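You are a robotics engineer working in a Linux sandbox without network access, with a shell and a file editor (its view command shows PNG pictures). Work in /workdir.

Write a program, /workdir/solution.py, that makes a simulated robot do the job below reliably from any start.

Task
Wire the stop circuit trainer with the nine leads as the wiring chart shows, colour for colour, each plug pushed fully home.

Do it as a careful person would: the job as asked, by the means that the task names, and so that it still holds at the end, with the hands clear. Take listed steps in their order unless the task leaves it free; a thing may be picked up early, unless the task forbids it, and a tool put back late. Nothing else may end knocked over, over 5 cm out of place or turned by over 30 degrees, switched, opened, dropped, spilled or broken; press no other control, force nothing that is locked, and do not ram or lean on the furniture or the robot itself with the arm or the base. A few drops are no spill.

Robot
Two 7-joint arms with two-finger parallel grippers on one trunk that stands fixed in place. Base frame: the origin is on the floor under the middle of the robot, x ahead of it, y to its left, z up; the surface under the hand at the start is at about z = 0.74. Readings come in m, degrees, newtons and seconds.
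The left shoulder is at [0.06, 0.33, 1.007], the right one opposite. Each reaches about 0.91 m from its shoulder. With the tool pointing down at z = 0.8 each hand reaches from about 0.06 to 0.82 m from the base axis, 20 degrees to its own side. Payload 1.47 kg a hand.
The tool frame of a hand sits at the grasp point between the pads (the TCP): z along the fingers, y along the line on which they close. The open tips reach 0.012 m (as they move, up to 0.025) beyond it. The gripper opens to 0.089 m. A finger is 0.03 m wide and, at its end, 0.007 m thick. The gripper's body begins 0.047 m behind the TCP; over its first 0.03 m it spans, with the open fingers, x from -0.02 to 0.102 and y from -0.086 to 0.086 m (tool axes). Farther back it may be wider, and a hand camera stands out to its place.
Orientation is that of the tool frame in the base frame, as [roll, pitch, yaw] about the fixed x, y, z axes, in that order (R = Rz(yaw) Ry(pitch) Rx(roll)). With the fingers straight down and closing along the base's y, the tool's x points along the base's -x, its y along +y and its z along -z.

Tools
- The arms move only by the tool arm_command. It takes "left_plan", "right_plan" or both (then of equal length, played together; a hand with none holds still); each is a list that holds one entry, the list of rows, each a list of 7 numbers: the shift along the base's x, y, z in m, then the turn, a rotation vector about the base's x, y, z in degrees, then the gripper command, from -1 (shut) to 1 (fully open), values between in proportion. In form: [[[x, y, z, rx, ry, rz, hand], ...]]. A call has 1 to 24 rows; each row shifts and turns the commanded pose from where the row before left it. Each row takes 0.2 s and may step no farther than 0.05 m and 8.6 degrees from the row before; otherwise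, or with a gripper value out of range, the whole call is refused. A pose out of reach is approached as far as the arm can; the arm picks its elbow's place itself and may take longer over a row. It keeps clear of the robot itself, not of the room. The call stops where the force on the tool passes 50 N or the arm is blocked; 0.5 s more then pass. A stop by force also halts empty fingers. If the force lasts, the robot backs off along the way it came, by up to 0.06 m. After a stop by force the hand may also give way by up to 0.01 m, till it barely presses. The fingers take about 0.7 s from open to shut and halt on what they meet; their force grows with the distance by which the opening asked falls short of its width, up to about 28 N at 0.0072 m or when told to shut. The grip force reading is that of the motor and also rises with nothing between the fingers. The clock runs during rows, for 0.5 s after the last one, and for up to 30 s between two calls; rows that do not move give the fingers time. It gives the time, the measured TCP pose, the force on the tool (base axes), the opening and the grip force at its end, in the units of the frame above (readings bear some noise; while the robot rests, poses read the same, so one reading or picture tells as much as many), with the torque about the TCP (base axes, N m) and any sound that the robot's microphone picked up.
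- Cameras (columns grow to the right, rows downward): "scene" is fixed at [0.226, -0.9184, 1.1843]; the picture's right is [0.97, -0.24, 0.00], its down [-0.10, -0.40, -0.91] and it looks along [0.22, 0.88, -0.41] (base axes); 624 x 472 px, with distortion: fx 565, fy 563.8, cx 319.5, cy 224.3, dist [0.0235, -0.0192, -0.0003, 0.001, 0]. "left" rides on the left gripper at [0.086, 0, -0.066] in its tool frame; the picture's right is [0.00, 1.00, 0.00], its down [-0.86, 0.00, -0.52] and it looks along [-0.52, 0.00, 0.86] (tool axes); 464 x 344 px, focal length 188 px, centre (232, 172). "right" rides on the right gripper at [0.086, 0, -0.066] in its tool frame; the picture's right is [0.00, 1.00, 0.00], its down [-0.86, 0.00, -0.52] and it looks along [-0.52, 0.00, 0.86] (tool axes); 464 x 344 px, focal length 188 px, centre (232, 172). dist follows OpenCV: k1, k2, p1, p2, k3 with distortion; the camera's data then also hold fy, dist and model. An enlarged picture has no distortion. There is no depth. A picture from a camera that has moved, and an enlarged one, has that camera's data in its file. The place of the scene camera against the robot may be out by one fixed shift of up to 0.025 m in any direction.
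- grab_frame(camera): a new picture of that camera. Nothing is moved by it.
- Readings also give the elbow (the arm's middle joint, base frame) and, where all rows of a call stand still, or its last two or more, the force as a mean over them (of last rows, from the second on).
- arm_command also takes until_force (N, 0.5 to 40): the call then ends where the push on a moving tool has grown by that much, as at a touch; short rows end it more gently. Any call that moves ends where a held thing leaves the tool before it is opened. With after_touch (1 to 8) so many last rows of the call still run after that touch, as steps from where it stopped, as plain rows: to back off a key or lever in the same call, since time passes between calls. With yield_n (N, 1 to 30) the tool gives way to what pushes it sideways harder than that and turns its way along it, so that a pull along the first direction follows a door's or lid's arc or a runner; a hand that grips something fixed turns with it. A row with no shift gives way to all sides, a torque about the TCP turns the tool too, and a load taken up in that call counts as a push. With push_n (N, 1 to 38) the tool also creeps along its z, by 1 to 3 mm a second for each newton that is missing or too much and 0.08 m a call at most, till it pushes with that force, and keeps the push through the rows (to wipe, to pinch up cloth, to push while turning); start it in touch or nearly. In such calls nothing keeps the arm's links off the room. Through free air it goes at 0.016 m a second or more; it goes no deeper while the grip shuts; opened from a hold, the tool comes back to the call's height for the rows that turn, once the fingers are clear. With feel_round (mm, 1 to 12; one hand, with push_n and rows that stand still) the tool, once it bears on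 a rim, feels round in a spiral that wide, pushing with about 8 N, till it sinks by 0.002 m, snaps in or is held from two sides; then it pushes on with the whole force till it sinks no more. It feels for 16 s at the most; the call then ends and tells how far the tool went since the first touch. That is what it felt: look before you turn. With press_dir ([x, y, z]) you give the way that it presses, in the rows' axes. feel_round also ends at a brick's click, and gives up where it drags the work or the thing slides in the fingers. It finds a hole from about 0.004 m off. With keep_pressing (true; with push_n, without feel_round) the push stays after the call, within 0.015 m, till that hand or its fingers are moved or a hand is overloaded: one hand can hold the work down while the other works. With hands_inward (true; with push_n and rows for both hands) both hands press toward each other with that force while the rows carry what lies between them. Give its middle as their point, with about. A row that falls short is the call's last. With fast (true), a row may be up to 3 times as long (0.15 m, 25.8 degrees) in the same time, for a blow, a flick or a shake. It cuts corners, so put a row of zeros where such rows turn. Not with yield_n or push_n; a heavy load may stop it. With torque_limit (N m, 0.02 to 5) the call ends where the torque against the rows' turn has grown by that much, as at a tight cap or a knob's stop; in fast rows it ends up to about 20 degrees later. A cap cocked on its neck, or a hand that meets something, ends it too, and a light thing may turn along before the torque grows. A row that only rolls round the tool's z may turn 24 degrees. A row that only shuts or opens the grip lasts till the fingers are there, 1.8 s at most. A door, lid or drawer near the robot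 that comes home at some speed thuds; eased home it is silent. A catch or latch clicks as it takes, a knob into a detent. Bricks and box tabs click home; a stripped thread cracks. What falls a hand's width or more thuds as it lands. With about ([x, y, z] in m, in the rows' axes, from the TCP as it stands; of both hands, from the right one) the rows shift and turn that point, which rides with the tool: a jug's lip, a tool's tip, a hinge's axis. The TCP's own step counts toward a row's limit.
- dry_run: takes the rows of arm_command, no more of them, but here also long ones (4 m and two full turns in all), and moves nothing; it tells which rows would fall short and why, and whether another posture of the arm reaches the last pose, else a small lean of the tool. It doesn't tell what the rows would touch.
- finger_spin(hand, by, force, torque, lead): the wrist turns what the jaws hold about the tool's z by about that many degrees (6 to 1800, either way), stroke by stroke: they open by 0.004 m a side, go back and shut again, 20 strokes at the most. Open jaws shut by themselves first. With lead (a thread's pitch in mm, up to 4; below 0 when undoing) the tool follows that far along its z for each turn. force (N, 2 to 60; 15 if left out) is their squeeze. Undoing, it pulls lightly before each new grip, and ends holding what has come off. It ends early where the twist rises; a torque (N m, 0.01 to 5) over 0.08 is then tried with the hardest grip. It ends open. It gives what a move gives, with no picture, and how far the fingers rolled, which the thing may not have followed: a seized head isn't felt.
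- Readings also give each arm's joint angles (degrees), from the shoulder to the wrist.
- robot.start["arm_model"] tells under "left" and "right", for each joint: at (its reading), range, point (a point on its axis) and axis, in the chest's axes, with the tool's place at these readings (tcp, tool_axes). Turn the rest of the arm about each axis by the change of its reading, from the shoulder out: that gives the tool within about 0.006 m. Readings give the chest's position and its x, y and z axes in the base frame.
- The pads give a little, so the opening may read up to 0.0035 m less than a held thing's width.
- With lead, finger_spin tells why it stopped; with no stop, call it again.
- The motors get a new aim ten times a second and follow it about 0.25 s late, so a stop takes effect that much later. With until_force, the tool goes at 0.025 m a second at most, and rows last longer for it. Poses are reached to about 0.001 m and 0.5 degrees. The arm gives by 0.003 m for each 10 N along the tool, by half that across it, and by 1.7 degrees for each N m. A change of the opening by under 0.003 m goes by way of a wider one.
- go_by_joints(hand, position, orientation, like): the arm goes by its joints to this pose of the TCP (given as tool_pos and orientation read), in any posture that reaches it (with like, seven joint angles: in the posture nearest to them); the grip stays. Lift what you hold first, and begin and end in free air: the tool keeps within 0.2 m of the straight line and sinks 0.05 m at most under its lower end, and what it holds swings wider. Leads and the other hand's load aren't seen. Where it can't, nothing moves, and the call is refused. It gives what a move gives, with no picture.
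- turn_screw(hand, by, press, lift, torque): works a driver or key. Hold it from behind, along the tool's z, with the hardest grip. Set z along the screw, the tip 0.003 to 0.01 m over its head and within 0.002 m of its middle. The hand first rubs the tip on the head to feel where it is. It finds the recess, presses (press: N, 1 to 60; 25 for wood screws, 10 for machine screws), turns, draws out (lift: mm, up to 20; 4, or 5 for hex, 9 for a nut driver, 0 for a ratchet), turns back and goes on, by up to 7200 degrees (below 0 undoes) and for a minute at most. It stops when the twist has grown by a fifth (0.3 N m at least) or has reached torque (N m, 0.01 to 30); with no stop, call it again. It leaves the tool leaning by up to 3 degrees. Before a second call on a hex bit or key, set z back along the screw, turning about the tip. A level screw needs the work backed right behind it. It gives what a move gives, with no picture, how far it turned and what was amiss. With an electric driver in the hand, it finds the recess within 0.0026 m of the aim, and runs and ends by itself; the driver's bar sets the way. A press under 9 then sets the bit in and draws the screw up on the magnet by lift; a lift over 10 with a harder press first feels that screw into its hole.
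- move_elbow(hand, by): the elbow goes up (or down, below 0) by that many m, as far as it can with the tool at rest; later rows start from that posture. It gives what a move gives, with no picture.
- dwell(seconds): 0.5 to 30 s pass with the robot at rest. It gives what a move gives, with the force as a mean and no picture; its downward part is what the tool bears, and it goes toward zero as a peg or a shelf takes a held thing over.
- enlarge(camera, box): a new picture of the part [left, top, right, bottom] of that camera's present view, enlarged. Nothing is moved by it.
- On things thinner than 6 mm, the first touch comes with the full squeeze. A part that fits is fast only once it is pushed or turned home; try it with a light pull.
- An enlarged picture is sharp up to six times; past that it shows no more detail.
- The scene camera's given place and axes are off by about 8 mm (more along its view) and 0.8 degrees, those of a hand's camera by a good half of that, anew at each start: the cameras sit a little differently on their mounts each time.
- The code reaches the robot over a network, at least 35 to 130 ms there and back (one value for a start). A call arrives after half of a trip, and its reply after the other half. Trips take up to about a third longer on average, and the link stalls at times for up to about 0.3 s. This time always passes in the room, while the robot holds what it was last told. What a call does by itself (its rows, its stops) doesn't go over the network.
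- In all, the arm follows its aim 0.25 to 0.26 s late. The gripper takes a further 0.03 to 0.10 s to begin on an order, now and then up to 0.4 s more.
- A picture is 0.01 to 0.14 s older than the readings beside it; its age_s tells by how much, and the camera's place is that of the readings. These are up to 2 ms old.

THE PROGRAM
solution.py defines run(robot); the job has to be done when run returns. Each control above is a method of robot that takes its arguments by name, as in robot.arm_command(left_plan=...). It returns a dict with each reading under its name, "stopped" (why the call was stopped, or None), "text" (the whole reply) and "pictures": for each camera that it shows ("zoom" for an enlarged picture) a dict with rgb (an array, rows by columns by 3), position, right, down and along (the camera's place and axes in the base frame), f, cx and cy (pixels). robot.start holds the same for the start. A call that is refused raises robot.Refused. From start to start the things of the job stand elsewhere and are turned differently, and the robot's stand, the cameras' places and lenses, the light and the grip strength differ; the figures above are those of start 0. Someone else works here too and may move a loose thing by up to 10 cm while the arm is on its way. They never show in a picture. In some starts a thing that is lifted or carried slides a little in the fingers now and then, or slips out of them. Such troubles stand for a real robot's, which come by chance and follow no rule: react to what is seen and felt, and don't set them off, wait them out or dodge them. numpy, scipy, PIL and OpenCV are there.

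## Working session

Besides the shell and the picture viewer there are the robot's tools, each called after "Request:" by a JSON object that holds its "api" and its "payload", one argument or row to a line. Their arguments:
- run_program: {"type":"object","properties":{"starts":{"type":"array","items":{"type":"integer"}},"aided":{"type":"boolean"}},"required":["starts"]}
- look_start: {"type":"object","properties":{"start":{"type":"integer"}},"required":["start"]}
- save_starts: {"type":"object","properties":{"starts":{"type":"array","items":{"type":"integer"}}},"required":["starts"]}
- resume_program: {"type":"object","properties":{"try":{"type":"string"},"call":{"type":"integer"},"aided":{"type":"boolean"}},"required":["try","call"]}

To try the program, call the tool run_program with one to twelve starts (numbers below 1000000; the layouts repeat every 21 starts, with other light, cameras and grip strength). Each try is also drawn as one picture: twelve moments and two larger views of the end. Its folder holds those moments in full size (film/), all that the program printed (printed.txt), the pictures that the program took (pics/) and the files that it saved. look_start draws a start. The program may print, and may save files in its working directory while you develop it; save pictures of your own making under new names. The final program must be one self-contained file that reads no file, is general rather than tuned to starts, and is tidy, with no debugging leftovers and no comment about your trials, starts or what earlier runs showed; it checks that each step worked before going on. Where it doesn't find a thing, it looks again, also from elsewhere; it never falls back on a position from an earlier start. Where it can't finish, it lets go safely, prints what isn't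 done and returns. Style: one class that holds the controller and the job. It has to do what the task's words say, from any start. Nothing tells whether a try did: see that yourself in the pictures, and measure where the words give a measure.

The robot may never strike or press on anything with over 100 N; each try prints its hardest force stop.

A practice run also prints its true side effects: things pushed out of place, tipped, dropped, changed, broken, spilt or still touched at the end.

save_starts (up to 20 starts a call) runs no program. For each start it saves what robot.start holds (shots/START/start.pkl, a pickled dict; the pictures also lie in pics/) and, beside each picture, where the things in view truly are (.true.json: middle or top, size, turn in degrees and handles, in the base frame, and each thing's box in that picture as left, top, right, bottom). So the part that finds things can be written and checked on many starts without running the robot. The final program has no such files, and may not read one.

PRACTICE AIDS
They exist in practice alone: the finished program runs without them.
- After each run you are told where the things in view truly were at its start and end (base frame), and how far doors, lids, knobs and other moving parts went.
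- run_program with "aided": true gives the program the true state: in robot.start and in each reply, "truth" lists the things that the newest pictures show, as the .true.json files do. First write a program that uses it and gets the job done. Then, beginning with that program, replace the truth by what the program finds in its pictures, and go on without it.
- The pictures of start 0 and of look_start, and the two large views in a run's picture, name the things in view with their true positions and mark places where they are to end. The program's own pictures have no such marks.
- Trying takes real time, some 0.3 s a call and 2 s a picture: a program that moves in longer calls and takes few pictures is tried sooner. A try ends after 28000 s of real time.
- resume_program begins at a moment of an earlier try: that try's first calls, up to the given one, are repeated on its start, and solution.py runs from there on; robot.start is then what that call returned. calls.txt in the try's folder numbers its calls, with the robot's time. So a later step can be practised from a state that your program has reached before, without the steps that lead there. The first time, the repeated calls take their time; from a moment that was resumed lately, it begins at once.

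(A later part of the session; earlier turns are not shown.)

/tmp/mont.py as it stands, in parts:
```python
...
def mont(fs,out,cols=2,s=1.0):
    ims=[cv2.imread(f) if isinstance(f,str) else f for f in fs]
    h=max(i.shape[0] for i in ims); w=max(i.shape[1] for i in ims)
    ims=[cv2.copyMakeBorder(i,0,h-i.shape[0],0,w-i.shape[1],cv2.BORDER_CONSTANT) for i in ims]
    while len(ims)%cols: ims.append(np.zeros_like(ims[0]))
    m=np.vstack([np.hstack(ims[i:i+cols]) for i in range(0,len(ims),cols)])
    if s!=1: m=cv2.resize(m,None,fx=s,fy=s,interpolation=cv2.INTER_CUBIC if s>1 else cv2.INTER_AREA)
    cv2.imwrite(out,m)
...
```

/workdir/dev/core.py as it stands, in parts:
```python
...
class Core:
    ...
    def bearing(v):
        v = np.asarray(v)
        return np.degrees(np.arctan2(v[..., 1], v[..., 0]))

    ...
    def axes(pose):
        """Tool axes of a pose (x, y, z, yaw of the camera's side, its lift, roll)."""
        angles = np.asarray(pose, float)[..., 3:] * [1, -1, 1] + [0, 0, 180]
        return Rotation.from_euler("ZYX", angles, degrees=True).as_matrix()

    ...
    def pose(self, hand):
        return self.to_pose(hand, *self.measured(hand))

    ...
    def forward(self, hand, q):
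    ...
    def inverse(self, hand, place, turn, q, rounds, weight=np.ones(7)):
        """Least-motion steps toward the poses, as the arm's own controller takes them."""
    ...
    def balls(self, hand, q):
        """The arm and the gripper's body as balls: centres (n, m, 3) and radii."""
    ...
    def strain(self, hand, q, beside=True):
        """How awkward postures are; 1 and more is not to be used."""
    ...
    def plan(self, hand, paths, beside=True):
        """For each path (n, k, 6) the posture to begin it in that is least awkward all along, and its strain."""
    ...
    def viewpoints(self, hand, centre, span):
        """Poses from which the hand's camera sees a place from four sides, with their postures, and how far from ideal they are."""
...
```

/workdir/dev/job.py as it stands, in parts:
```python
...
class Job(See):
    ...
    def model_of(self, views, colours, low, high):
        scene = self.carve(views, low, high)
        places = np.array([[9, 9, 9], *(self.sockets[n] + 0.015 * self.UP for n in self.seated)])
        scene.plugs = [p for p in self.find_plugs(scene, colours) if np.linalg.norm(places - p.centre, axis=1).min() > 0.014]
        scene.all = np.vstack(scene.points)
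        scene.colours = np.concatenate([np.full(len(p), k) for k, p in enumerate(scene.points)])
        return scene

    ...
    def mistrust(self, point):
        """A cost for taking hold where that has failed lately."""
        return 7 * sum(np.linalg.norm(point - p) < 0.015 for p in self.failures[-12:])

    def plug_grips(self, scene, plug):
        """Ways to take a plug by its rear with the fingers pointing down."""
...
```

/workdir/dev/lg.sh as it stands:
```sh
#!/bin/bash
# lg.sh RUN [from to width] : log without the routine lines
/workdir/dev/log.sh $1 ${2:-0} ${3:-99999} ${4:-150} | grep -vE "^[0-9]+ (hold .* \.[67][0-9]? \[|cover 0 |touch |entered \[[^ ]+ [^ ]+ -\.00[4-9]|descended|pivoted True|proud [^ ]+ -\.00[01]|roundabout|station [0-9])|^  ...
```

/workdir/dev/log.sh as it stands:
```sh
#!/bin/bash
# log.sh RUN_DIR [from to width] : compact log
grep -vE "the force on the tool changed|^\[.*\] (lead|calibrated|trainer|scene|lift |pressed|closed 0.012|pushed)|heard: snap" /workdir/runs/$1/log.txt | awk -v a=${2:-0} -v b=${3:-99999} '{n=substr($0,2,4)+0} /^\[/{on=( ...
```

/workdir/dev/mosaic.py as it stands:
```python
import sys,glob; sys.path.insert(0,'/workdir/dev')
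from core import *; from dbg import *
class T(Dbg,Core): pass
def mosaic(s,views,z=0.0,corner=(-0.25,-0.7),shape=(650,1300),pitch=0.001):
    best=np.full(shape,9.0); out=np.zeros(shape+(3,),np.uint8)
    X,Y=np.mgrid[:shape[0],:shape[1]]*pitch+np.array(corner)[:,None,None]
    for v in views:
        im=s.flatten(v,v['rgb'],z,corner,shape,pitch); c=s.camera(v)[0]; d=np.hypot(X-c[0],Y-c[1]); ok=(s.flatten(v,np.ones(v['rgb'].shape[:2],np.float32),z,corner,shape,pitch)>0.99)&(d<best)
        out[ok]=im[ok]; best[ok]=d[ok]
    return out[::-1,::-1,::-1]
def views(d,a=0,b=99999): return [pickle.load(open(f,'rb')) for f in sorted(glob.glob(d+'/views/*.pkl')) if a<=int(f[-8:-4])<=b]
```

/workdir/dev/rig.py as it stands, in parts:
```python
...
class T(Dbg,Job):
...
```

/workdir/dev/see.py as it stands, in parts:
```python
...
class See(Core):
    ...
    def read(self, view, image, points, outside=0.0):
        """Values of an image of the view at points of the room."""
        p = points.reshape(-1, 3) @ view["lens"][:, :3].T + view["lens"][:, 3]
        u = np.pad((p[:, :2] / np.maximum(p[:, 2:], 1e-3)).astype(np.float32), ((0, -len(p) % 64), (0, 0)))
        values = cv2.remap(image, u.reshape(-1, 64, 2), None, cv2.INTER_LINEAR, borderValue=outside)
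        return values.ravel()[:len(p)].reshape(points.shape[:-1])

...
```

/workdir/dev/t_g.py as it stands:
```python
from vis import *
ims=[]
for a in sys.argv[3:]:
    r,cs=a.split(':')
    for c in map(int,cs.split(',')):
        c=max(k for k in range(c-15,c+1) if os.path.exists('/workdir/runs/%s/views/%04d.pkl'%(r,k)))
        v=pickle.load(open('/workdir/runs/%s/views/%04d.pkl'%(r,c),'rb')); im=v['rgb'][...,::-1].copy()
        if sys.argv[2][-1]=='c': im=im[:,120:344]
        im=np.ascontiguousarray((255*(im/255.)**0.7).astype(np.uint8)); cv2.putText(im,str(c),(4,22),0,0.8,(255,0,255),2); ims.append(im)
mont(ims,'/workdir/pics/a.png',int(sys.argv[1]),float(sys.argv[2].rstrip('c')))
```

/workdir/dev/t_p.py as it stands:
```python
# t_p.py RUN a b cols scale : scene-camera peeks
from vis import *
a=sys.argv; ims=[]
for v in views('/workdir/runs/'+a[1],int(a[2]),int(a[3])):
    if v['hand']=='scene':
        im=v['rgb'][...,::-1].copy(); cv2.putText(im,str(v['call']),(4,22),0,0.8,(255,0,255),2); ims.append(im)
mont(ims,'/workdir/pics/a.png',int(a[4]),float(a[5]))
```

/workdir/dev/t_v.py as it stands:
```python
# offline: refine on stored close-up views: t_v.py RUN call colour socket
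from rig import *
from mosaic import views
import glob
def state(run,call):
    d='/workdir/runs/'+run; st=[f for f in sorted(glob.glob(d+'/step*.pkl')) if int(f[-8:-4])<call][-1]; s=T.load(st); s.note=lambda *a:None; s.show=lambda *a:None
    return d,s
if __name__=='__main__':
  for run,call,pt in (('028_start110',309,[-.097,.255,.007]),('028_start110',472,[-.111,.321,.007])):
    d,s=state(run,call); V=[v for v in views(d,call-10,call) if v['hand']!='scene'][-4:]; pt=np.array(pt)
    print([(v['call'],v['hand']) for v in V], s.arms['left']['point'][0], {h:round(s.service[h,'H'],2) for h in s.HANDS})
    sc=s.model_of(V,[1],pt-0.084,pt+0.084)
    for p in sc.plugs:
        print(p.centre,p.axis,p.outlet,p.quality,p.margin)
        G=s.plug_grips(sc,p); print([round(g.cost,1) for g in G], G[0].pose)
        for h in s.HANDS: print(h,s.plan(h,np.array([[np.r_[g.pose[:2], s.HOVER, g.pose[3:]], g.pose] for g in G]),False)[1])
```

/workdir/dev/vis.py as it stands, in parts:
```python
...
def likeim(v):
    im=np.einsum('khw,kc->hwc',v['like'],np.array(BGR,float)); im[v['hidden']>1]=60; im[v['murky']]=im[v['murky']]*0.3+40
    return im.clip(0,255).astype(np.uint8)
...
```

```bash
cd /workdir; grep -hA1 "jump refused" runs/033_start20*/log.txt | grep -E "^ \[" | sed -E 's/ +/ /g' | sort | uniq -c | sort -rn | head -40; grep -h "jump refused" runs/033_start20*/log.txt | sed -E 's/.*refused (.*)\[\[.*/\1/' | sort | uniq -c; grep -h WALL -A1 runs/033_start202/log.txt | sed -E 's/ +/ /g' | cut -c1-150; grep -h ODDJUMP runs/033_start20*/log.txt | wc -l
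```

```text
      4  [-82. -72. 25. 180. 51. 70. -90.]]
      4  [-72. -55. 25. 180. 68. 52. -99.]]
      4  [-62. -46. 25. 177. 72. 41. -95.]]
      4  [-59. -47. 25. 178. 72. 40. -93.]]
      4  [-57. -44. 25. 176. 74. 37. -93.]]
      4  [-53. -51. 25. 180. 72. 38. -88.]]
      4  [-50. -48. 25. 179. 74. 35. -87.]]
      4  [-43. -47. 25. 179. 74. 30. -82.]]
      4  [-43. -46. 25. 179. 75. 30. -83.]]
      4  [-34. -39. 25. 176. 79. 21. -81.]]
      4  [-33. -82. 25. 181. 32. 71. -35.]]
      4  [-33. -40. 25. 176. 78. 21. -79.]]
      4  [-27. -42. 25. 179. 77. 18. -73.]]
      4  [-25. -86. 25. 181. 30. 74. -26.]]
      4  [ -2. -96. 25. 181. 26. 61. -2.]]
      2  [-40. -14. 75. 131. 7. 67. -70.]]
      1  [-75. -10. 73. 114. -2. 83. 115.]]
      1  [-71. -10. 80. 124. -2. 66. 79.]]
      1  [-62. -13. 80. 124. 0. 66. 87.]]
      1  [-59. 5. 59. 113. -9. 80. -16.]]
      1  [-54. -9. 73. 123. -6. 68. 85.]]
      1  [-46. -4. 47. 120. -13. 82. -6.]]
      1  [-44. -6. 80. 133. 3. 65. -78.]]
      1  [-40. -12. 78. 141. 8. 54. -64.]]
      1  [-39. -20. 76. 132. 15. 66. -52.]]
      1  [-39. -12. 75. 134. 6. 63. -70.]]
      1  [-38. -11. 79. 138. 8. 59. -57.]]
      1  [-37. -8. 79. 143. 5. 50. -45.]]
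      1  [-36. -11. 78. 141. 8. 54. -39.]]
      1  [-35. -14. 74. 135. 9. 62. -49.]]
      1  [-34. -5. 71. 143. 2. 49. -67.]]
      1  [-22. 3. 78. 105. 4. 47. -15.]]
      1  [-106. -8. 95. 94. -1. 105. 123.]]
      1  [ -80. 5. 83. 119. -11. 75. 25.]]
      1  [ -77. -8. 75. 115. -3. 77. 112.]]
      1  [ -63. -6. 63. 124. -16. 74. 24.]]
     82 it found no way there; nothing moved 
[ 592 927.4 99] WALL [[ -0.1036 0.2049 0.0592 -98.8234 0.015 0.115 ]
 [ -0.1036 0.2049 0.16 -98.8234 0.015 0.115 ]]
--
[ 592 927.4 99] WALL [[ -0.1036 0.2049 0.0592 -98.8234 0.015 0.115 ]
 [ -0.1036 0.2049 0.1598 -98.8234 0.015 0.115 ]]
--
[ 663 1027.1 112] WALL [[ -0.0895 0.2236 0.0581 -119.5249 -0.015 0.015 ]
 [ -0.0895 0.2236 0.16 -119.5249 -0.015 0.015 ]]
--
[ 663 1027.1 112] WALL [[ -0.0895 0.2236 0.0581 -119.5249 -0.015 0.015 ]
 [ -0.0895 0.2236 0.1596 -119.5249 -0.015 0.015 ]]
38
```

```bash
cd /workdir; dev/lg.sh 033_start202 2050 3000 135 | grep -vE "^[0-9]+ (approach|spot|hold|jump refused|leads|face|entered)" | head -70
```

```text
2075 refined <red plug IN right [-35 -433 6] c1.3+0.0>
2120 RESULT second IN True
2120 ===== 16 ['K', 'IN'] stalls 0 pops 0
2120 choices <yellow cable97 A right [-108 130 40] c7.1+11.6>
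2130 refined <yellow cable97 A right [-109 130 40] c5.2+0.0>
2137 closed .0022
2141 RESULT cable A False
2141 ===== 16 ['K', 'IN'] stalls 1 pops 0
2171 choices <yellow plug A left [190 324 7] c16.0+16.0> <yellow cable190 A right [-134 149 37] c15.6+27.0>
2182 refined <yellow plug A left [190 324 6] c29.7+0.0>
2197 refined None
2197 ===== 16 ['K', 'IN'] stalls 2 pops 0
2226 choices <yellow cable190 A right [-102 158 46] c30.3+27.0>
2236 refined None
2236 ===== 16 ['K', 'IN'] stalls 3 pops 0
2265 choices <yellow cable190 A right [-129 68 37] c34.1+27.0>
2274 refined None
2274 ===== 16 ['K', 'IN'] stalls 4 pops 0
2304 choices <yellow cable190 A right [-132 151 37] c22.0+27.0>
2314 refined None
2314 ===== 16 ['K', 'IN'] stalls 5 pops 0
2344 choices <yellow plug A left [190 324 6] c23.4+16.0> <yellow cable190 A right [-129 68 36] c37.2+27.0>
2355 refined <yellow plug A left [190 324 6] c36.0+0.0>
2370 refined None
2370 ===== 16 ['K', 'IN'] stalls 6 pops 0
2400 choices <yellow plug A left [190 324 7] c38.9+16.0> <yellow cable190 A right [-129 67 37] c47.4+27.0>
2410 refined <yellow plug A left [190 324 6] c44.8+0.0>
2424 refined None
2424 ===== 16 ['K', 'IN'] stalls 7 pops 0
2454 choices <yellow cable118 A right [-43 125 73] c6.9+12.3> <yellow plug A left [190 324 6] c35.6+16.0> <yellow cable190 A left [207 
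2463 refined <yellow cable118 A right [-43 125 74] c5.9+0.0>
2470 closed .0024
2474 lay out [.21 -.12 . ] None .0024
2474 put down .0024
2480 RESULT cable A False
2480 ===== 16 ['K', 'IN'] stalls 8 pops 0
2510 choices <yellow cable57 A right [-41 133 88] c6.8+12.4> <yellow cable190 A left [197 307 53] c8.3+27.0> <yellow plug A left [190 3
2519 refined <yellow cable57 A right [-41 133 89] c2.4+0.0>
2527 closed .0024
2531 RESULT cable A False
2531 ===== 16 ['K', 'IN'] stalls 9 pops 0
2561 choices <yellow cable190 A right [-90 152 49] c27.1+27.0> <yellow plug A left [190 324 7] c49.5+16.0>
2571 refined None
2582 refined <yellow plug A left [190 324 6] c50.4+0.0>
2582 ===== 16 ['K', 'IN'] stalls 10 pops 0
2614 choices <yellow cable190 A left [209 322 39] c11.1+27.0> <yellow plug A left [190 324 7] c36.3+16.0>
2625 refined None
2635 refined <yellow plug A left [190 324 7] c22.9+0.0>
2685 proud A -7.2e-05
2688 RESULT plug A True
2688 ===== 17 ['IN', 'A'] stalls 0 pops 0
2738 refined <yellow plug E right [-38 309 6] c3.9+0.0>
2781 RESULT second E True
2781 ===== 18 ['A', 'E'] stalls 0 pops 0
2837 proud V- 5.2e-05
2889 proud B .0032
2909 ===== 18 ['A', 'E'] stalls 0 pops 0
2919 caught ((0.0012), (1, np.int64(21), ([[.866, .5 , . ],
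 [-.5 , -.866, . ]])))
2919 UNPINCH B <green cable30 B right [-92 62 42] c81.4+0.0> [.7071 -.7071 . ] (9, ([-.066 , .0454, .0631, 94.7, . , . ]))
```

```bash
cd /workdir; rm -f pics/a.png; cd dev; python t_g.py 4 0.85 033_start202:2124,2126,2130,2175,2178,2182,2457,2460,2463,2913,2915,2919
```

```text
(no output)
```

View /workdir/pics/a.png

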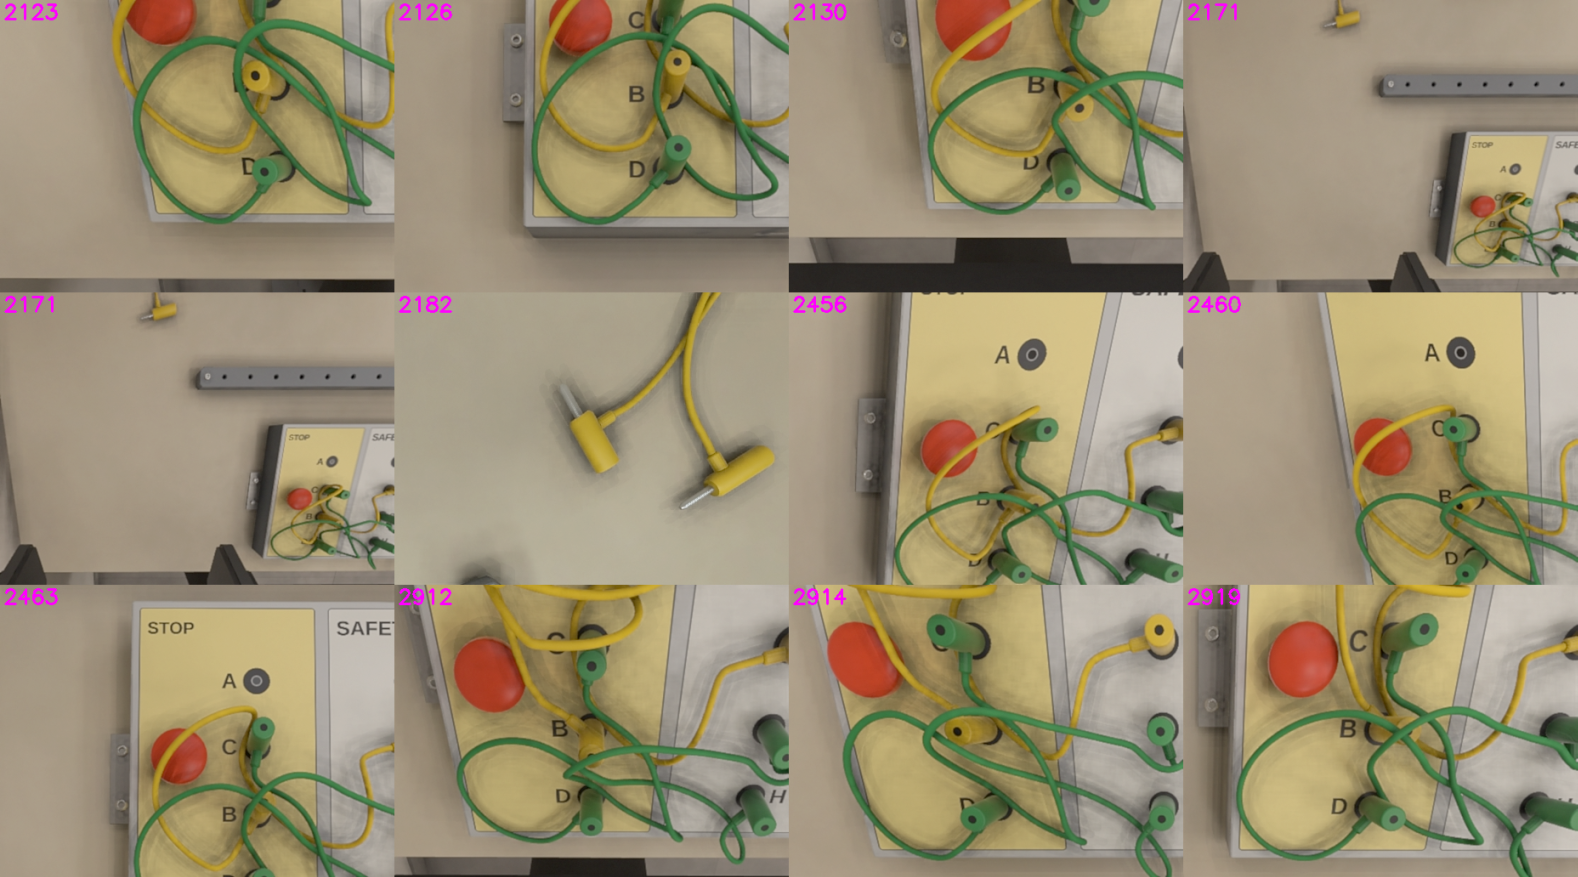

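```bash
cd /workdir; ls runs/033_start200 | grep -v step_; cat > dev/t_z.py <<'EOF'
import re,numpy as np
from collections import Counter
C=Counter()
for k in range(200,210):
    L=open('/workdir/runs/033_start%d/log.txt'%k).read().split('\n'); seq=[]
    for l in L:
        if '] pushed' in l: seq=['push %.0f'%(1000*float(re.search(r'pushed \[(.*?)\]',l).group(1).split()[2]))]
        m=re.search(r"until_force': (19|28)\}",l)
        if m: seq.append(m.group(1)+('s' if 'snap' in l else '')+('!' if '50 N' in l else ''))
        if '] pressed' in l: seq[-1]+=':%.0f'%(1000*float(re.search(r'pressed \[(.*?)\]',l).group(1).split()[2]))
        if '] proud' in l:
            p=float(l.split()[-1])*1000
            if len(seq): C[' '.join(x.replace('-0','0') for x in seq if 'push' not in x)+' -> '+('home' if -3<p<0.8 else '%.0f'%p)]+=1
            seq=[]
for k,n in C.most_common(): print(n,k)
EOF
python dev/t_z.py; grep -h "pushed" runs/033_start20[01]/log.txt | head -12; grep -h "until_force': 8" runs/033_start20[01]/log.txt | grep -c snap
```

```text
calls.txt
end.pkl
film
film.png
log.txt
pics
printed.txt
scenes
solution.py
views
148 19s:0 -> home
24 19:4 28s:0 -> home
9 19:0 -> home
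8 19:4 28:4 -> 4
6 19s:-2 -> home
4 19:3 28:3 -> 3
4 19:5 28s:0 -> home
3 19:4 28s!:0 -> home
3 19:0 28:0 -> home
3 19s:4 -> home
3 19:3 28s:0 -> home
3 19:2 28s:-2 -> home
2 19:2 28:2 -> 2
2 19s:-1 -> home
2 19:4 28:3 -> 3
2 19:3 28:2 -> 3
2 19s:3 -> home
2 19:5 28:4 -> 4
2 19:6 28s:0 -> home
2 19s!:0 -> home
1 19:4 28:2 -> 2
1 19s:1 28:0 -> home
1 19:6 28:5 -> 5
1 19:5 28:3 -> 3
1 19:5 28:4 -> 3
1 19:5 28:5 -> 5
1 19:4 28s:1 -> home
1 19:2 28!:3 -> 3
1 19s:4 28:0 -> home
1 19:5 28s!:0 -> home
1 19s:2 -> home
1 19!:0 -> home
[ 168  292.1    25] pushed [ 0.0004 -0.     -0.0131] [ 2.1991  1.901  -2.2   ]
[ 264  452.8    43] pushed [ 0.0005 -0.0001 -0.0129] [-0.2995 -1.0001 -0.6   ]
[ 401  703.8    60] pushed [-0.0002 -0.0006 -0.0132] [ 0.1 -0.1  0.2]
[ 514  870.4    74] pushed [-0.0004 -0.0003 -0.0135] [ 1.8015 -3.2992 -0.4   ]
[ 648 1116.1    90] pushed [ 0.0002 -0.0001 -0.0155] [ 2.8005 -1.1987 -3.4   ]
[ 741 1267.0   103] pushed [ 0.0006  0.0005 -0.014 ] [-0.3005  0.9999  0.4   ]
[ 799 1373.9   107] pushed [ 0.0001 -0.0005 -0.0149] [ 0.2006 -1.3999 -2.1   ]
[ 893 1527.2   118] pushed [ 0.0009 -0.0008 -0.0135] [ 1.9003 -0.6991  1.1   ]
[ 973 1659.8   123] pushed [-0.     -0.0007 -0.0156] [ 0.5002 -0.3998 -2.9   ]
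[1067 1814.2   139] pushed [ 0.0012  0.0004 -0.0121] [ 3.6998  0.5017 -1.    ]
[1388 2349.9   189] pushed [ 0.0002  0.0003 -0.0135] [ 0.4999  0.3002 -0.5   ]
[1551 2633.1   207] pushed [ 0.0003  0.0004 -0.0131] [ 0.1999  0.3001 -0.3   ]
0
```

```bash
cd /workdir; dev/lg.sh 033_start203 1620 2400 175 | grep -E "choices|leads|refined|RESULT|lay out|pop|thud" | head -50;  rm -f pics/a.png; cd dev; python t_p.py 033_start203 1620 2400 5 0.66
```

```text
1654 RESULT second E True
1654 ===== 10 ['A', 'E'] stalls 0 pops 0
1654 choices <blue cable68 R left [178 -84 44] c2.9+32.6> <blue cable107 R right [116 -241 26] c5.3+31.9> <red cable117 K right [123 -140 52] c4.8+34.8> <red plug K right [193
1662 refined <blue cable78 R left [172 -76 45] c4.2+0.0>
1676 lay out [-.11 -.29 . ] [-.07 .26 . ] .0025
1684 RESULT cable R True
1684 ===== 10 ['A', 'E'] stalls 1 pops 0
1718 choices <blue cable47 R right [-64 -37 39] c2.8+8.2> <red cable58 K right [41 -100 44] c2.0+13.8> <green cable58 C left [111 -79 28] c3.3+27.7> <blue cable117 R right [11
1727 refined <blue cable47 R right [-64 -37 39] c2.4+0.0>
1741 lay out [.03 -.48 . ] [-.07 -.34 . ] .0027
1750 RESULT cable R True
1750 ===== 10 ['A', 'E'] stalls 2 pops 0
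1782 choices <blue cable47 R right [-6 -384 4] c2.7+8.7> <green cable57 C left [108 -79 28] c2.9+18.4> <red cable58 K right [43 -100 44] c3.3+23.7> <blue plug R right [164 -36
1796 refined <blue cable47 R right [-6 -384 3] c2.1+0.0>
1809 lay out [-.05 -.52 . ] [.13 -.46 . ] .0024
1818 RESULT cable R True
1818 ===== 10 ['A', 'E'] stalls 3 pops 0
1851 choices <blue cable48 R right [142 -481 3] c2.4+7.9> <blue plug R right [-27 -518 6] c9.3+1.5> <blue plug R right [164 -362 6] c2.0+21.7> <blue cable97 R right [203 -341 
1863 refined <blue cable48 R right [142 -481 3] c1.9+0.0>
1876 lay out [.08 -.45 . ] [-.09 -.34 . ] .003
1885 RESULT cable R True
1885 ===== 10 ['A', 'E'] stalls 4 pops 0
1917 choices <blue plug R right [-104 -348 6] c2.4+3.3> <blue plug R right [79 -427 6] c5.0+1.7> <blue cable58 R right [33 -430 10] c2.1+8.4> <red cable107 K right [125 -141 5
1932 refined <blue plug R right [-103 -349 6] c1.7+0.0>
1981 RESULT plug R True
1981 ===== 11 ['E', 'R'] stalls 0 pops 0
2030 refined <blue plug N right [-14 -511 9] c0.2+0.0>
2080 RESULT second N True
2080 ===== 12 ['R', 'N'] stalls 0 pops 0
2080 choices <red cable48 K right [42 -100 44] c2.1+12.1> <red plug K right [193 -201 7] c32.1+5.8>
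2091 refined <red cable38 K right [50 -104 43] c1.3+0.0>
2103 RESULT cable K False
2103 ===== 12 ['R', 'N'] stalls 1 pops 0
2137 choices <red cable97 K right [136 -146 51] c4.6+12.8> <green cable68 C left [116 -82 28] c2.9+27.6> <red plug K right [193 -201 6] c29.1+6.5> <blue cable107 M right [114 
2149 refined <red cable127 K right [108 -134 57] c4.2+0.0>
2157 lay out [.01 -.52 . ] None .0023
2159 cmd right 3 [.0982 -.1265 .1411 -18.6 -.1 . ] w .0023 F [-.2 .3 -1.8] ['heard: pop']
2164 RESULT cable K False
2164 ===== 12 ['R', 'N'] stalls 2 pops 1
2237 ===== 11 ['R', 'N'] stalls 2 pops 0
2280 refined <red plug V+ left [-14 -85 42] c0.9+0.0>
2322 RESULT second V+ True
2322 ===== 12 ['N', 'V+'] stalls 0 pops 0
2322 choices <red cable97 K right [189 -134 11] c3.9+13.9> <red plug K right [193 -201 7] c24.0+7.5>
2337 refined <red cable57 K right [170 -164 20] c2.7+0.0>
2351 lay out [.01 -.53 . ] [.01 -.34 . ] .0025
2360 RESULT cable K True
2360 ===== 12 ['N', 'V+'] stalls 1 pops 0
2393 choices <red plug K right [57 -336 7] c3.2+1.2> <green cable68 C left [117 -80 29] c1.4+7.7> <red plug K right [43 -513 6] c8.3+1.2> <red cable57 K right [9 -484 13] c2.5
```

View /workdir/pics/a.png

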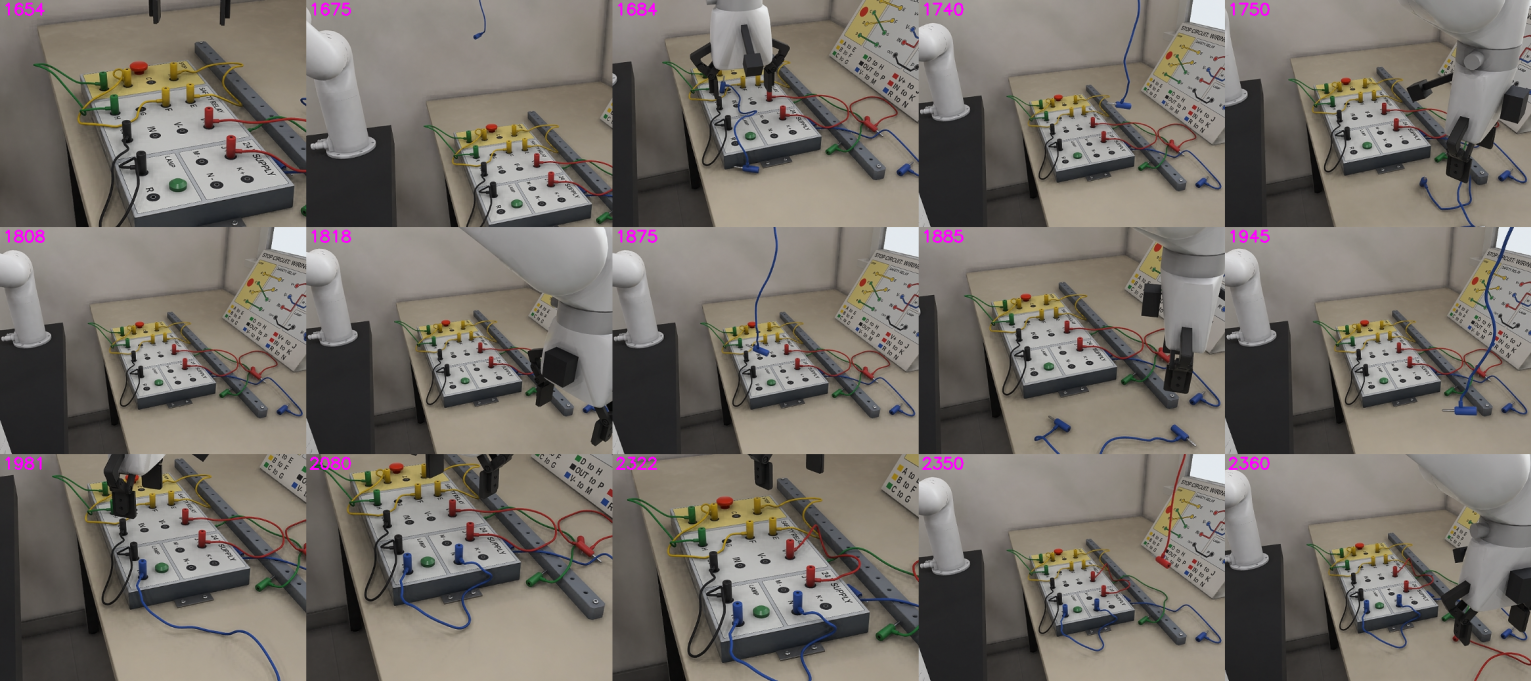

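```bash
cd /workdir/dev; cat > t_z.py <<'EOF'
import re,numpy as np
from core import Core
for k in range(200,209):
    L=open('/workdir/runs/033_start%d/log.txt'%k).read().split('\n'); spot=None; out=[]; first=None; st=''
    for i,l in enumerate(L):
        m=re.search(r'\] spot \[(.*?)\]',l)
        if m: sp=np.array(m.group(1).split(),float)[:2]*1000; st=''
        m=re.search(r'station \d+ .*place=array\(\[(.*?)\]',l)
        if m: st=np.array(m.group(1).split(','),float)[:2]*1000
        m=re.search(r'RESULT plug (\S+) True|RESEAT (\S+)',l)
        if m: first=m.group(1) or m.group(2); want=True
        if first and want and 'refined' in l:
            j=max(j for j in range(i) if '] scene' in L[j]); P=re.findall(r'\((-?\d+),(-?\d+),(\d+) q(\d+)',L[j])
            want=False
            if P:
                p=np.array(max(P,key=lambda p:int(p[3])),float); s=np.array(Core.SOCKETS[first])
                out.append('%s%s>%s d%.0f%s'%(first,tuple(map(int,sp)),tuple(map(int,p[:2])),np.linalg.norm(sp-p[:2]),'*' if 'None' in l else ''))
    print(k,' '.join(out).replace(', ',','))
EOF
python t_z.py
```

```text
200 R(40,-460)>(41,-403) d57 D(-70,390)>(-103,403) d35 C(210,160)>(152,105) d80 B(-70,330)>(-104,368) d51 A(10,310)>(-29,302) d40 P(10,-380)>(83,-187) d206 P(170,-130)>(191,-151) d30 M(90,-450)>(48,-453) d42 J(130,-450)>(92,-435) d41
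201 R(40,-460)>(26,-395) d66 D(-70,280)>(-114,319) d59 B(-80,370)>(-127,364) d47 C(-110,230)>(-150,239) d41 A(60,360)>(24,261) d105 C(70,360)>(42,270) d94 J(-70,-460)>(-13,-430) d64 M(-70,-460)>(-84,-450) d17 P(-50,-460)>(-80,-461) d30* P(-70,-450)>(-88,-469) d26* P(-60,-460)>(-44,-381) d81* P(-70,-470)>(-81,-473) d11 K(10,-520)>(45,-461) d69
202 B(-110,250)>(-127,285) d39 D(-70,260)>(-75,303) d43 C(-110,250)>(-102,219) d32 R(-70,-530)>(-50,-427) d105 M(30,-470)>(-22,-437) d62 P(-70,-470)>(-73,-417) d53 P(-20,-460)>(-40,-411) d53 J(-60,-450)>(-28,-426) d40 K(-50,-520)>(-35,-433) d88 A(-70,360)>(-38,309) d60
203 D(-110,360)>(-145,373) d37 J(-50,-470)>(-33,-421) d52 P(-30,-460)>(1,-270) d193* P(-110,-290)>(-148,-289) d38* P(-70,-470)>(-63,-364) d106* P(-110,-290)>(-118,-295) d9* P(10,-430)>(0,-402) d30* P(-110,-290)>(-111,-298) d8 B(70,360)>(67,366) d7 A(110,360)>(89,355) d22 R(-20,-500)>(-14,-511) d13 K(60,-500)>(68,-424) d76 C(100,360)>(134,270) d96*
204 R(-70,-530)>(-91,-474) d60 P(-10,-430)>(-39,-401) d41 B(50,360)>(54,363) d5 D(10,350)>(17,315) d36 A(-50,360)>(-25,302) d63 C(60,360)>(85,303) d62 G(-30,360)>(73,-256) d625 M(90,-450)>(91,-380) d70* M(90,-450)>(85,-478) d28 J(-50,-460)>(-11,-393) d78 K(-20,-520)>(-38,-468) d55 K(50,-520)>(52,-531) d11
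205 D(-80,360)>(-81,377) d17 B(-10,360)>(-23,408) d50 A(-110,230)>(-59,197) d61* A(80,360)>(81,351) d9 R(-70,-530)>(-46,-470) d65 J(50,-470)>(7,-383) d97 J(-50,-470)>(114,-62) d440 K(-20,-530)>(21,-381) d155 C(40,360)>(-5,333) d52* C(70,360)>(56,323) d40 M(10,-460)>(-30,-347) d120* M(-20,-470)>(-17,-401) d69 P(0,-450)>(-32,-288) d165* P(-70,-450)>(-77,-447) d8
206 D(10,360)>(-21,379) d36 B(-10,360)>(-39,354) d30 J(60,-460)>(55,-393) d67 J(50,-470)>(16,-456) d37 R(20,-500)>(28,-473) d28* R(-10,-490)>(-10,-505) d15 P(-20,-440)>(-49,-477) d47 M(90,-450)>(83,-392) d58 C(200,-100)>(206,-86) d15 K(120,-510)>(101,-461) d53 A(190,-90)>(171,-43) d51 A(210,-140)>(80,-60) d153* A(210,-140)>(71,-44) d169* A(210,-140)>(72,-44) d168* A(200,-150)>(172,-159) d29
207 R(-70,-510)>(-77,-512) d7 J(-70,-430)>(-12,-405) d63 K(100,-450)>(112,-426) d27 M(20,-450)>(37,-380) d72 B(-100,310)>(-124,339) d38 A(90,370)>(57,372) d33 D(-110,200)>(-20,260) d108 C(80,360)>(62,161) d200 C(40,360)>(37,381) d21 P(-10,-440)>(-10,-196) d244* P(10,-430)>(13,-465) d35 P(-90,-480)>(-111,-483) d21
208 D(-60,390)>(-91,375) d34 R(-70,-530)>(-52,-429) d103 B(10,260)>(19,294) d35 J(-90,-400)>(-71,-329) d73 K(-70,-500)>(-35,-433) d76 K(40,-520)>(63,-464) d61 A(-70,360)>(-71,324) d36 M(-40,-470)>(-26,-392) d79 M(20,-470)>(16,-438) d32 C(60,-290)>(-2,-261) d68* C(40,360)>(60,312) d52 P(-50,250)>(-80,151) d103* P(-70,-470)>(-42,-419) d58
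```

```bash
cd /workdir/dev; cat > t_z.py <<'EOF'
from t_v import *
d,s=state('033_start202',2182); V=[v for v in views(d,2172,2182) if v['hand']!='scene']; pt=np.array([.19,.324,.006])
sc=s.model_of(V,[0],pt-0.084,pt+0.084); print(len(V),[len(p) for p in sc.points])
for p in sc.plugs:
    G=s.plug_grips(sc,p); print(p.centre,p.axis,p.outlet,p.quality,p.margin,[round(g.cost,1) for g in G],s.mistrust(p.centre))
    for h in s.HANDS: print(h,s.plan(h,np.array([[np.r_[g.pose[:2], s.HOVER, g.pose[3:]], g.pose] for g in G]),False)[1], s.service[h,'A'])
import vis; from vis import likeim,mont
mont([x for v in V for x in (v['rgb'][...,::-1],likeim(v))],'/workdir/pics/a.png',4,0.8)
d,s=state('033_start201',1900)
for h,pt in (('right',[-.08,-.461]),('right',[.05,-.4]),('left',[-.05,.3])):
    b=s.bearing(np.r_[pt,0]-s.arms[h]['point'][0]); yaws=b+np.arange(120,241,10)
    q,st=s.plan(h,np.array([[np.r_[pt,0.16,y,0,0],np.r_[pt,0.03,y,0,0]] for y in yaws]),False)
    print(h,st.round(1)); print(np.degrees(q[:,[2,6]]).T.round())
print(np.degrees(s.arms['left']['range']).T)
EOF
rm -f ../pics/a.png; python t_z.py
```

```text
2 [2900, 0, 167, 0, 0]
[0.1904 0.324  0.006 ] [-0.2502  0.968   0.0203] [ 0.9605  0.2507 -0.1208] 0.9111111111111111 0.68064606 [np.float64(30.3), np.float64(33.7), np.float64(35.3), np.float64(33.0)] 0
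left [0. 0. 0. 0.] 0.0
right [11.0494 11.0494 11.0497 11.0492] 0.04100671860073201
[0.1908 0.3166 0.017 ] [ 0.1561 -0.2162 -0.9638] [-0.0527  0.9725 -0.2267] 0.5306122448979592 0.09809893 [np.float64(24.5), np.float64(24.5), np.float64(22.1), np.float64(27.6), np.float64(27.6), np.float64(22.1), np.float64(21.7), np.float64(21.7)] 0
left [1.2022 0.     0.4768 0.2022 0.     0.     0.     0.    ] 0.0
right [11.0503 11.0503 11.0503 11.0481 11.0503 11.0503 11.0503 11.0503] 0.04100671860073201
[0.2451 0.2859 0.0173] [ 0.0855 -0.3419 -0.9358] [ 0.0175  0.9397 -0.3417] 0.5625 0.19421369 [np.float64(12.0), np.float64(13.7), np.float64(14.6), np.float64(14.5)] 0
left [0. 0. 0. 0.] 0.0
right [11.0564 11.0564 11.0561 11.0566] 0.04100671860073201
[0.1877 0.3283 0.0167] [ 0.0024 -0.5118  0.8591] [ 0.309  -0.8167 -0.4874] 0.4791666666666667 0.8668859 [] 0Traceback (most recent call last):
  File "/workdir/dev/t_z.py", line 6, in <module>
    for h in s.HANDS: print(h,s.plan(h,np.array([[np.r_[g.pose[:2], s.HOVER, g.pose[3:]], g.pose] for g in G]),False)[1], s.service[h,'A'])
                              ~~~~~~^^^^^^^^^^^^^^^^^^^^^^^^^^^^^^^^^^^^^^^^^^^^^^^^^^^^^^^^^^^^^^^^^^^^^^^^^^^^^^^^^
  File "/workdir/dev/core.py", line 202, in plan
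    first = many[:, 0]
            ~~~~^^^^^^
IndexError: too many indices for array: array is 1-dimensional, but 2 were indexed
```

View /workdir/pics/a.png

```text
The path /workdir/pics/a.png does not exist. Please provide a valid path.
```

```bash
cd /workdir/dev; awk '{n=substr($0,2,4)+0} /^\[/{on=(n>=2171&&n<=2182)} on' ../runs/033_start202/log.txt | grep -v "\] lead" | sed -E 's/ +/ /g' | cut -c1-200; cat > t_z.py <<'EOF'
from t_v import *
np.set_printoptions(precision=2)
d,s=state('033_start202',2182); pt=np.array([.19,.324,.006])
for h in s.HANDS:
    o,c=s.viewpoints(h,pt,0.2); print(h,c,[(p,np.degrees(q).round()) for p,q in o])
d,s=state('033_start201',1900)
for h,pt in (('right',[-.08,-.461]),('right',[.05,-.4]),('left',[-.05,.3])):
    b=s.bearing(np.r_[pt,0]-s.arms[h]['point'][0]); yaws=b+np.arange(120,241,10)
    q,st=s.plan(h,np.array([[np.r_[pt,0.16,y,0,0],np.r_[pt,0.03,y,0,0]] for y in yaws]),False)
    print(h,st.round(1)); print(np.degrees(q[:,[2,6]]).T.round())
print(np.degrees(s.arms['left']['range']).T)
EOF
python t_z.py; cd ..; for k in 200 201 202 203 204 205 206 207 208 209; do ls runs/033_start$k/views | wc -l; done | tr '\n' ' '
```

```text
[2171 3295.9 278] scene [2144, 2155, 2165] (190,324,7 q93 m56)
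[2171 3295.9 279] choices <yellow plug A left [190 324 7] c16.0+16.0> <yellow cable190 A right [-134 149 37] c15.6+27.0>
[2175 3308.6 279] roundabout [0. 0. 2.7125 0. 7.1087]
[2176 3310.1 279] roundabout [0. 0. 2.4118 0. 6.8379]
[2182 3316.9 280] scene [2180] (190,324,6 q91 m68) (191,317,17 q54 m10) (257,284,5 q84 m58) (248,286,17 q64 m61)
[2182 3316.9 280] refined <yellow plug A left [190 324 6] c29.7+0.0>
left 0.03 [(array([ 0.12,  0.42,  0.15,  0.  , 12.  ,  0.  ]), array([ 56.,   4., -55., 132.,   6.,  34.,  -3.])), (array([  0.19,   0.32,   0.18,   0.  , -10.78,   0.  ]), array([10., 30.,  0., 83.,  2., 78.,  9.])), (array([ 0.12,  0.23,  0.15,  0.  , 12.  ,  0.  ]), array([ 23.,   9.,   0., 123.,  -8.,  37.,  29.])), (array([ 0.08,  0.27,  0.14, 70.  , 20.17,  0.  ]), array([ 27.,   9.,   0., 122., -25.,  54., 113.]))]
right 0.18 [(array([ 0.08,  0.35,  0.13,  0.  , 29.55,  0.  ]), array([ 59.,  49.,   0.,  68., -33.,  52.,  77.])), (array([ 0.23,  0.23,  0.14, 70.  , 15.35,  0.  ]), array([ 35.,  57.,   0.,  48.,  10.,  62., -38.])), (array([ 0.12,  0.23,  0.15,  0.  , 12.  ,  0.  ]), array([ 46.,  38.,   0.,  79., -10.,  55.,  51.])), (array([ 0.06,  0.32,  0.13,  0.  , 34.78,  0.  ]), array([ 59.,  42.,   0.,  82., -43.,  46.,  87.]))]
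right [ 0.   0.   0.3  0.7  1.   1.3 10.5  1.3  1.   0.7  0.3  0.   0. ]
[[   0.    0.    0.    0.    0.    0.    0.    0.    0.    0.    0.    0.    0.]
 [-120. -130. -140. -150. -160. -170. -175.  170.  160.  150.  140.  130.  120.]]
right [0.  0.  0.  0.1 0.5 0.8 1.1 0.8 0.5 0.1 0.  0.  0. ]
[[   0.    0.   55.   55.   55.   55.   55.  -55.  -55.  -55.  -55.    0.    0.]
 [-120. -130. -124. -134. -144. -154. -164.  154.  144.  134.  124.  130.  120.]]
left [ 0.   0.   0.3  0.7  1.   1.3 10.5  1.3  1.   0.7  0.3  0.   0. ]
[[   0.    0.    0.    0.    0.    0.    0.    0.    0.    0.    0.    0.    0.]
 [ 120.  130.  140.  150.  160.  170.  175. -170. -160. -150. -140. -130. -120.]]
[[-175. -116. -175.   -3. -175.  -95. -175.]
 [ 175.  118.  175.  181.  175.  178.  175.]]
509 493 661 599 537 549 479 495 556 649 
```

```bash
cd /workdir/dev; cat > t_z.py <<'EOF'
from t_v import *
np.set_printoptions(precision=3)
d,s=state('033_start200',918); h='left'
q=np.radians([[-45,-25,4,146,33,60,-68.]])
p,r,_,_=s.forward(h,q); print(p); c,rad=s.balls(h,q); print(s.strain(h,q),(0.55-c[0,:,1]-rad))
pose=np.array([[-0.0467,0.4323,0.2225,-7.5742,22.8,-13.8]])
q2,m=s.inverse(h,pose[:,:3],s.axes(pose),q,5); print(np.degrees(q2),m); c,rad=s.balls(h,q2); print(s.strain(h,q2),(0.55-c[0,:,1]-rad)); print(s.forward(h,q2)[2])
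for pose,q in s.viewpoints(h,np.array([.02,.424,.007]),0.2)[0]: print(pose,np.degrees(q).round(),s.strain(h,q[None],False))
EOF
python t_z.py; sed -n 900,912p ../runs/033_start200/calls.txt
```

```text
[[-0.05   0.431  0.218]]
[0.531] [0.238 0.272 0.227 0.327 0.173 0.115 0.024 0.019 0.033 0.096 0.039 0.08 ]
[[-44.823 -25.338   4.219 145.71   32.874  59.566 -68.327]] [0.]
[0.505] [0.239 0.273 0.228 0.328 0.175 0.116 0.026 0.02  0.033 0.096 0.039 0.081]
[[[-0.37   0.275  0.268]
  [-0.37   0.275  0.268]
  [-0.459  0.186  0.532]
  [-0.422  0.217  0.555]
  [-0.172  0.439  0.448]
  [-0.172  0.439  0.448]
  [-0.098  0.475  0.357]]]
[-0.057  0.417  0.168 70.    -1.948  0.   ] [-25. -19.   0. 146.   2.  54.  44.] [0.44]
[  0.017   0.424   0.182   0.    -10.782   0.   ] [-19.   0.   0. 123.  -4.  67. -17.] [0.]
[-0.051  0.33   0.149  0.    12.     0.   ] [-11. -31.   0. 163.   4.  37. -14.] [0.087]
[-0.107  0.424  0.128  0.    34.782  0.   ] [-57. -44.  25. 176.  74.  37. -93.] [0.606]
900 1549.0 s go_by_joints
901 1550.0 s arm_command
902 1550.1 s enlarge
903 1551.9 s go_by_joints
904 1554.0 s go_by_joints
905 1555.9 s go_by_joints
906 1559.2 s arm_command
907 1561.4 s go_by_joints
908 1562.4 s arm_command
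909 1562.5 s enlarge
910 1565.2 s arm_command
911 1565.3 s enlarge
912 1569.8 s go_by_joints
```

```bash
cd /workdir/dev; cat > t_z.py <<'EOF'
from t_v import *
np.set_printoptions(precision=3)
d,s=state('033_start200',918); h='left'
q=np.radians([[-44.8,-25.3,4.2,145.7,32.9,59.6,-68.3],[0,0,0,90,0,90,0]])
for h in s.HANDS:
  p,r,P,A=s.forward(h,q); print(A[:,5],A[:,3],A[:,1]); print(P[0,5]+0.08*A[0,5],P[0,5]-0.08*A[0,5])
print(s.frame)
EOF
python t_z.py; grep -h "leant" ../runs/0*/log.txt ../runs/0*/printed.txt 2>/dev/null | sed -E 's/ +/ /g' | cut -c1-200; ls ../runs/033_start200/film; rm -f ../pics/a.png; python - <<'EOF'
import cv2,glob
ims=[cv2.imread('/workdir/runs/033_start%d/film.png'%k)[600:1000,690:1230] for k in (200,201)]
import numpy as np
cv2.imwrite('/workdir/pics/a.png',np.hstack(ims))
EOF
```

```text
[[-0.768  0.463 -0.442]
 [-0.     1.    -0.   ]] [[-0.656  0.754  0.031]
 [-0.     1.    -0.   ]] [[-0.705  0.709  0.   ]
 [-0.     1.     0.   ]]
[-0.233  0.476  0.413] [-0.111  0.402  0.483]
[[ 0.768  0.464  0.442]
 [-0.     1.     0.   ]] [[ 0.655  0.755 -0.031]
 [-0.     1.     0.   ]] [[ 0.704  0.71   0.   ]
 [-0.     1.     0.   ]]
[-0.11  -0.512  0.483] [-0.233 -0.587  0.413]
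[ 0.43   0.055  0.74  -0.   ]
[ 41 61.4 2] jump left False [-0.172 0.298 0.547 -9.617 16.8 27.6 ] [ 26. -38. 24. 96. -20. 121. 30.] ['the left forearm leant on something, up to 48 N', 'hardest press of base, trunk or arm so far: 4
[ 43 66.8 2] jump left False [ -0.205 0.256 0.531 -11.017 22.5 25.9 ] [ 26. -42. 30. 100. -16. 117. 37.] ['the left forearm leant on something, up to 61 N', 'hardest press of base, trunk or arm so far
[ 323 630.7 141] cmd left 10 [ -0.03 0.2471 0.4575 -31.6215 -0.4 0.3 ] w 0.0122 F [ 1.1 -0.6 -0.4] ['the left forearm leant on something, up to 67 N', 'stopped in row 8 (left hand): the arm was blocke
[ 485 936.2 192] cmd left 10 [ -0.0196 0.2488 0.4766 -30.2215 -0.1 0. ] w 0.0124 F [ 0.2 0.3 -0.5] ['the left forearm leant on something, up to 14 N', 'stopped in row 6 (left hand): the arm was blocke
[ 486 937.4 192] cmd left 1 [ -0.0193 0.2498 0.4775 -30.2215 -0.1 0. ] w 0.03 F [-0.5 0.3 0.6] ['the left forearm leant on something, up to 13 N', 'heard: thud, thud']
[ 918 1559.2 120] cmd left 4 [ -0.0467 0.4323 0.2225 -7.5742 22.8 -13.8 ] w 0.0889 F [ 0.3 -0.4 0.2] ['the left forearm leant on something, up to 33 N', 'stopped in row 1 (left hand): the arm was bloc
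t 1.4993815422058105 ['stopped', 'text', 'time_s', 'left_tool_pos', 'left_orientation', 'left_wrist_force', 'left_ft_torque', 'left_grip_width', 'left_finger_force', 'left_joint angles', 'left_elbow',
the left forearm leant on something, up to 27 N
t 1.8208894729614258 ['stopped', 'text', 'time_s', 'left_tool_pos', 'left_orientation', 'left_wrist_force', 'left_ft_torque', 'left_grip_width', 'left_finger_force', 'left_joint angles', 'left_elbow',
the left forearm leant on something, up to 12 N
t 2.296968698501587 ['stopped', 'text', 'time_s', 'left_tool_pos', 'left_orientation', 'left_wrist_force', 'left_ft_torque', 'left_grip_width', 'left_finger_force', 'left_joint angles', 'left_elbow', 
the left forearm leant on something, up to 14 N
t 1.7689006328582764 ['stopped', 'text', 'time_s', 'left_tool_pos', 'left_orientation', 'left_wrist_force', 'left_ft_torque', 'left_grip_width', 'left_finger_force', 'left_joint angles', 'left_elbow',
the left forearm leant on something, up to 9 N
00_0s.png
01_73s.png
02_166s.png
03_435s.png
04_749s.png
05_1035s.png
06_1421s.png
07_1940s.png
08_2516s.png
09_3096s.png
10_3613s.png
11_4051s.png
```

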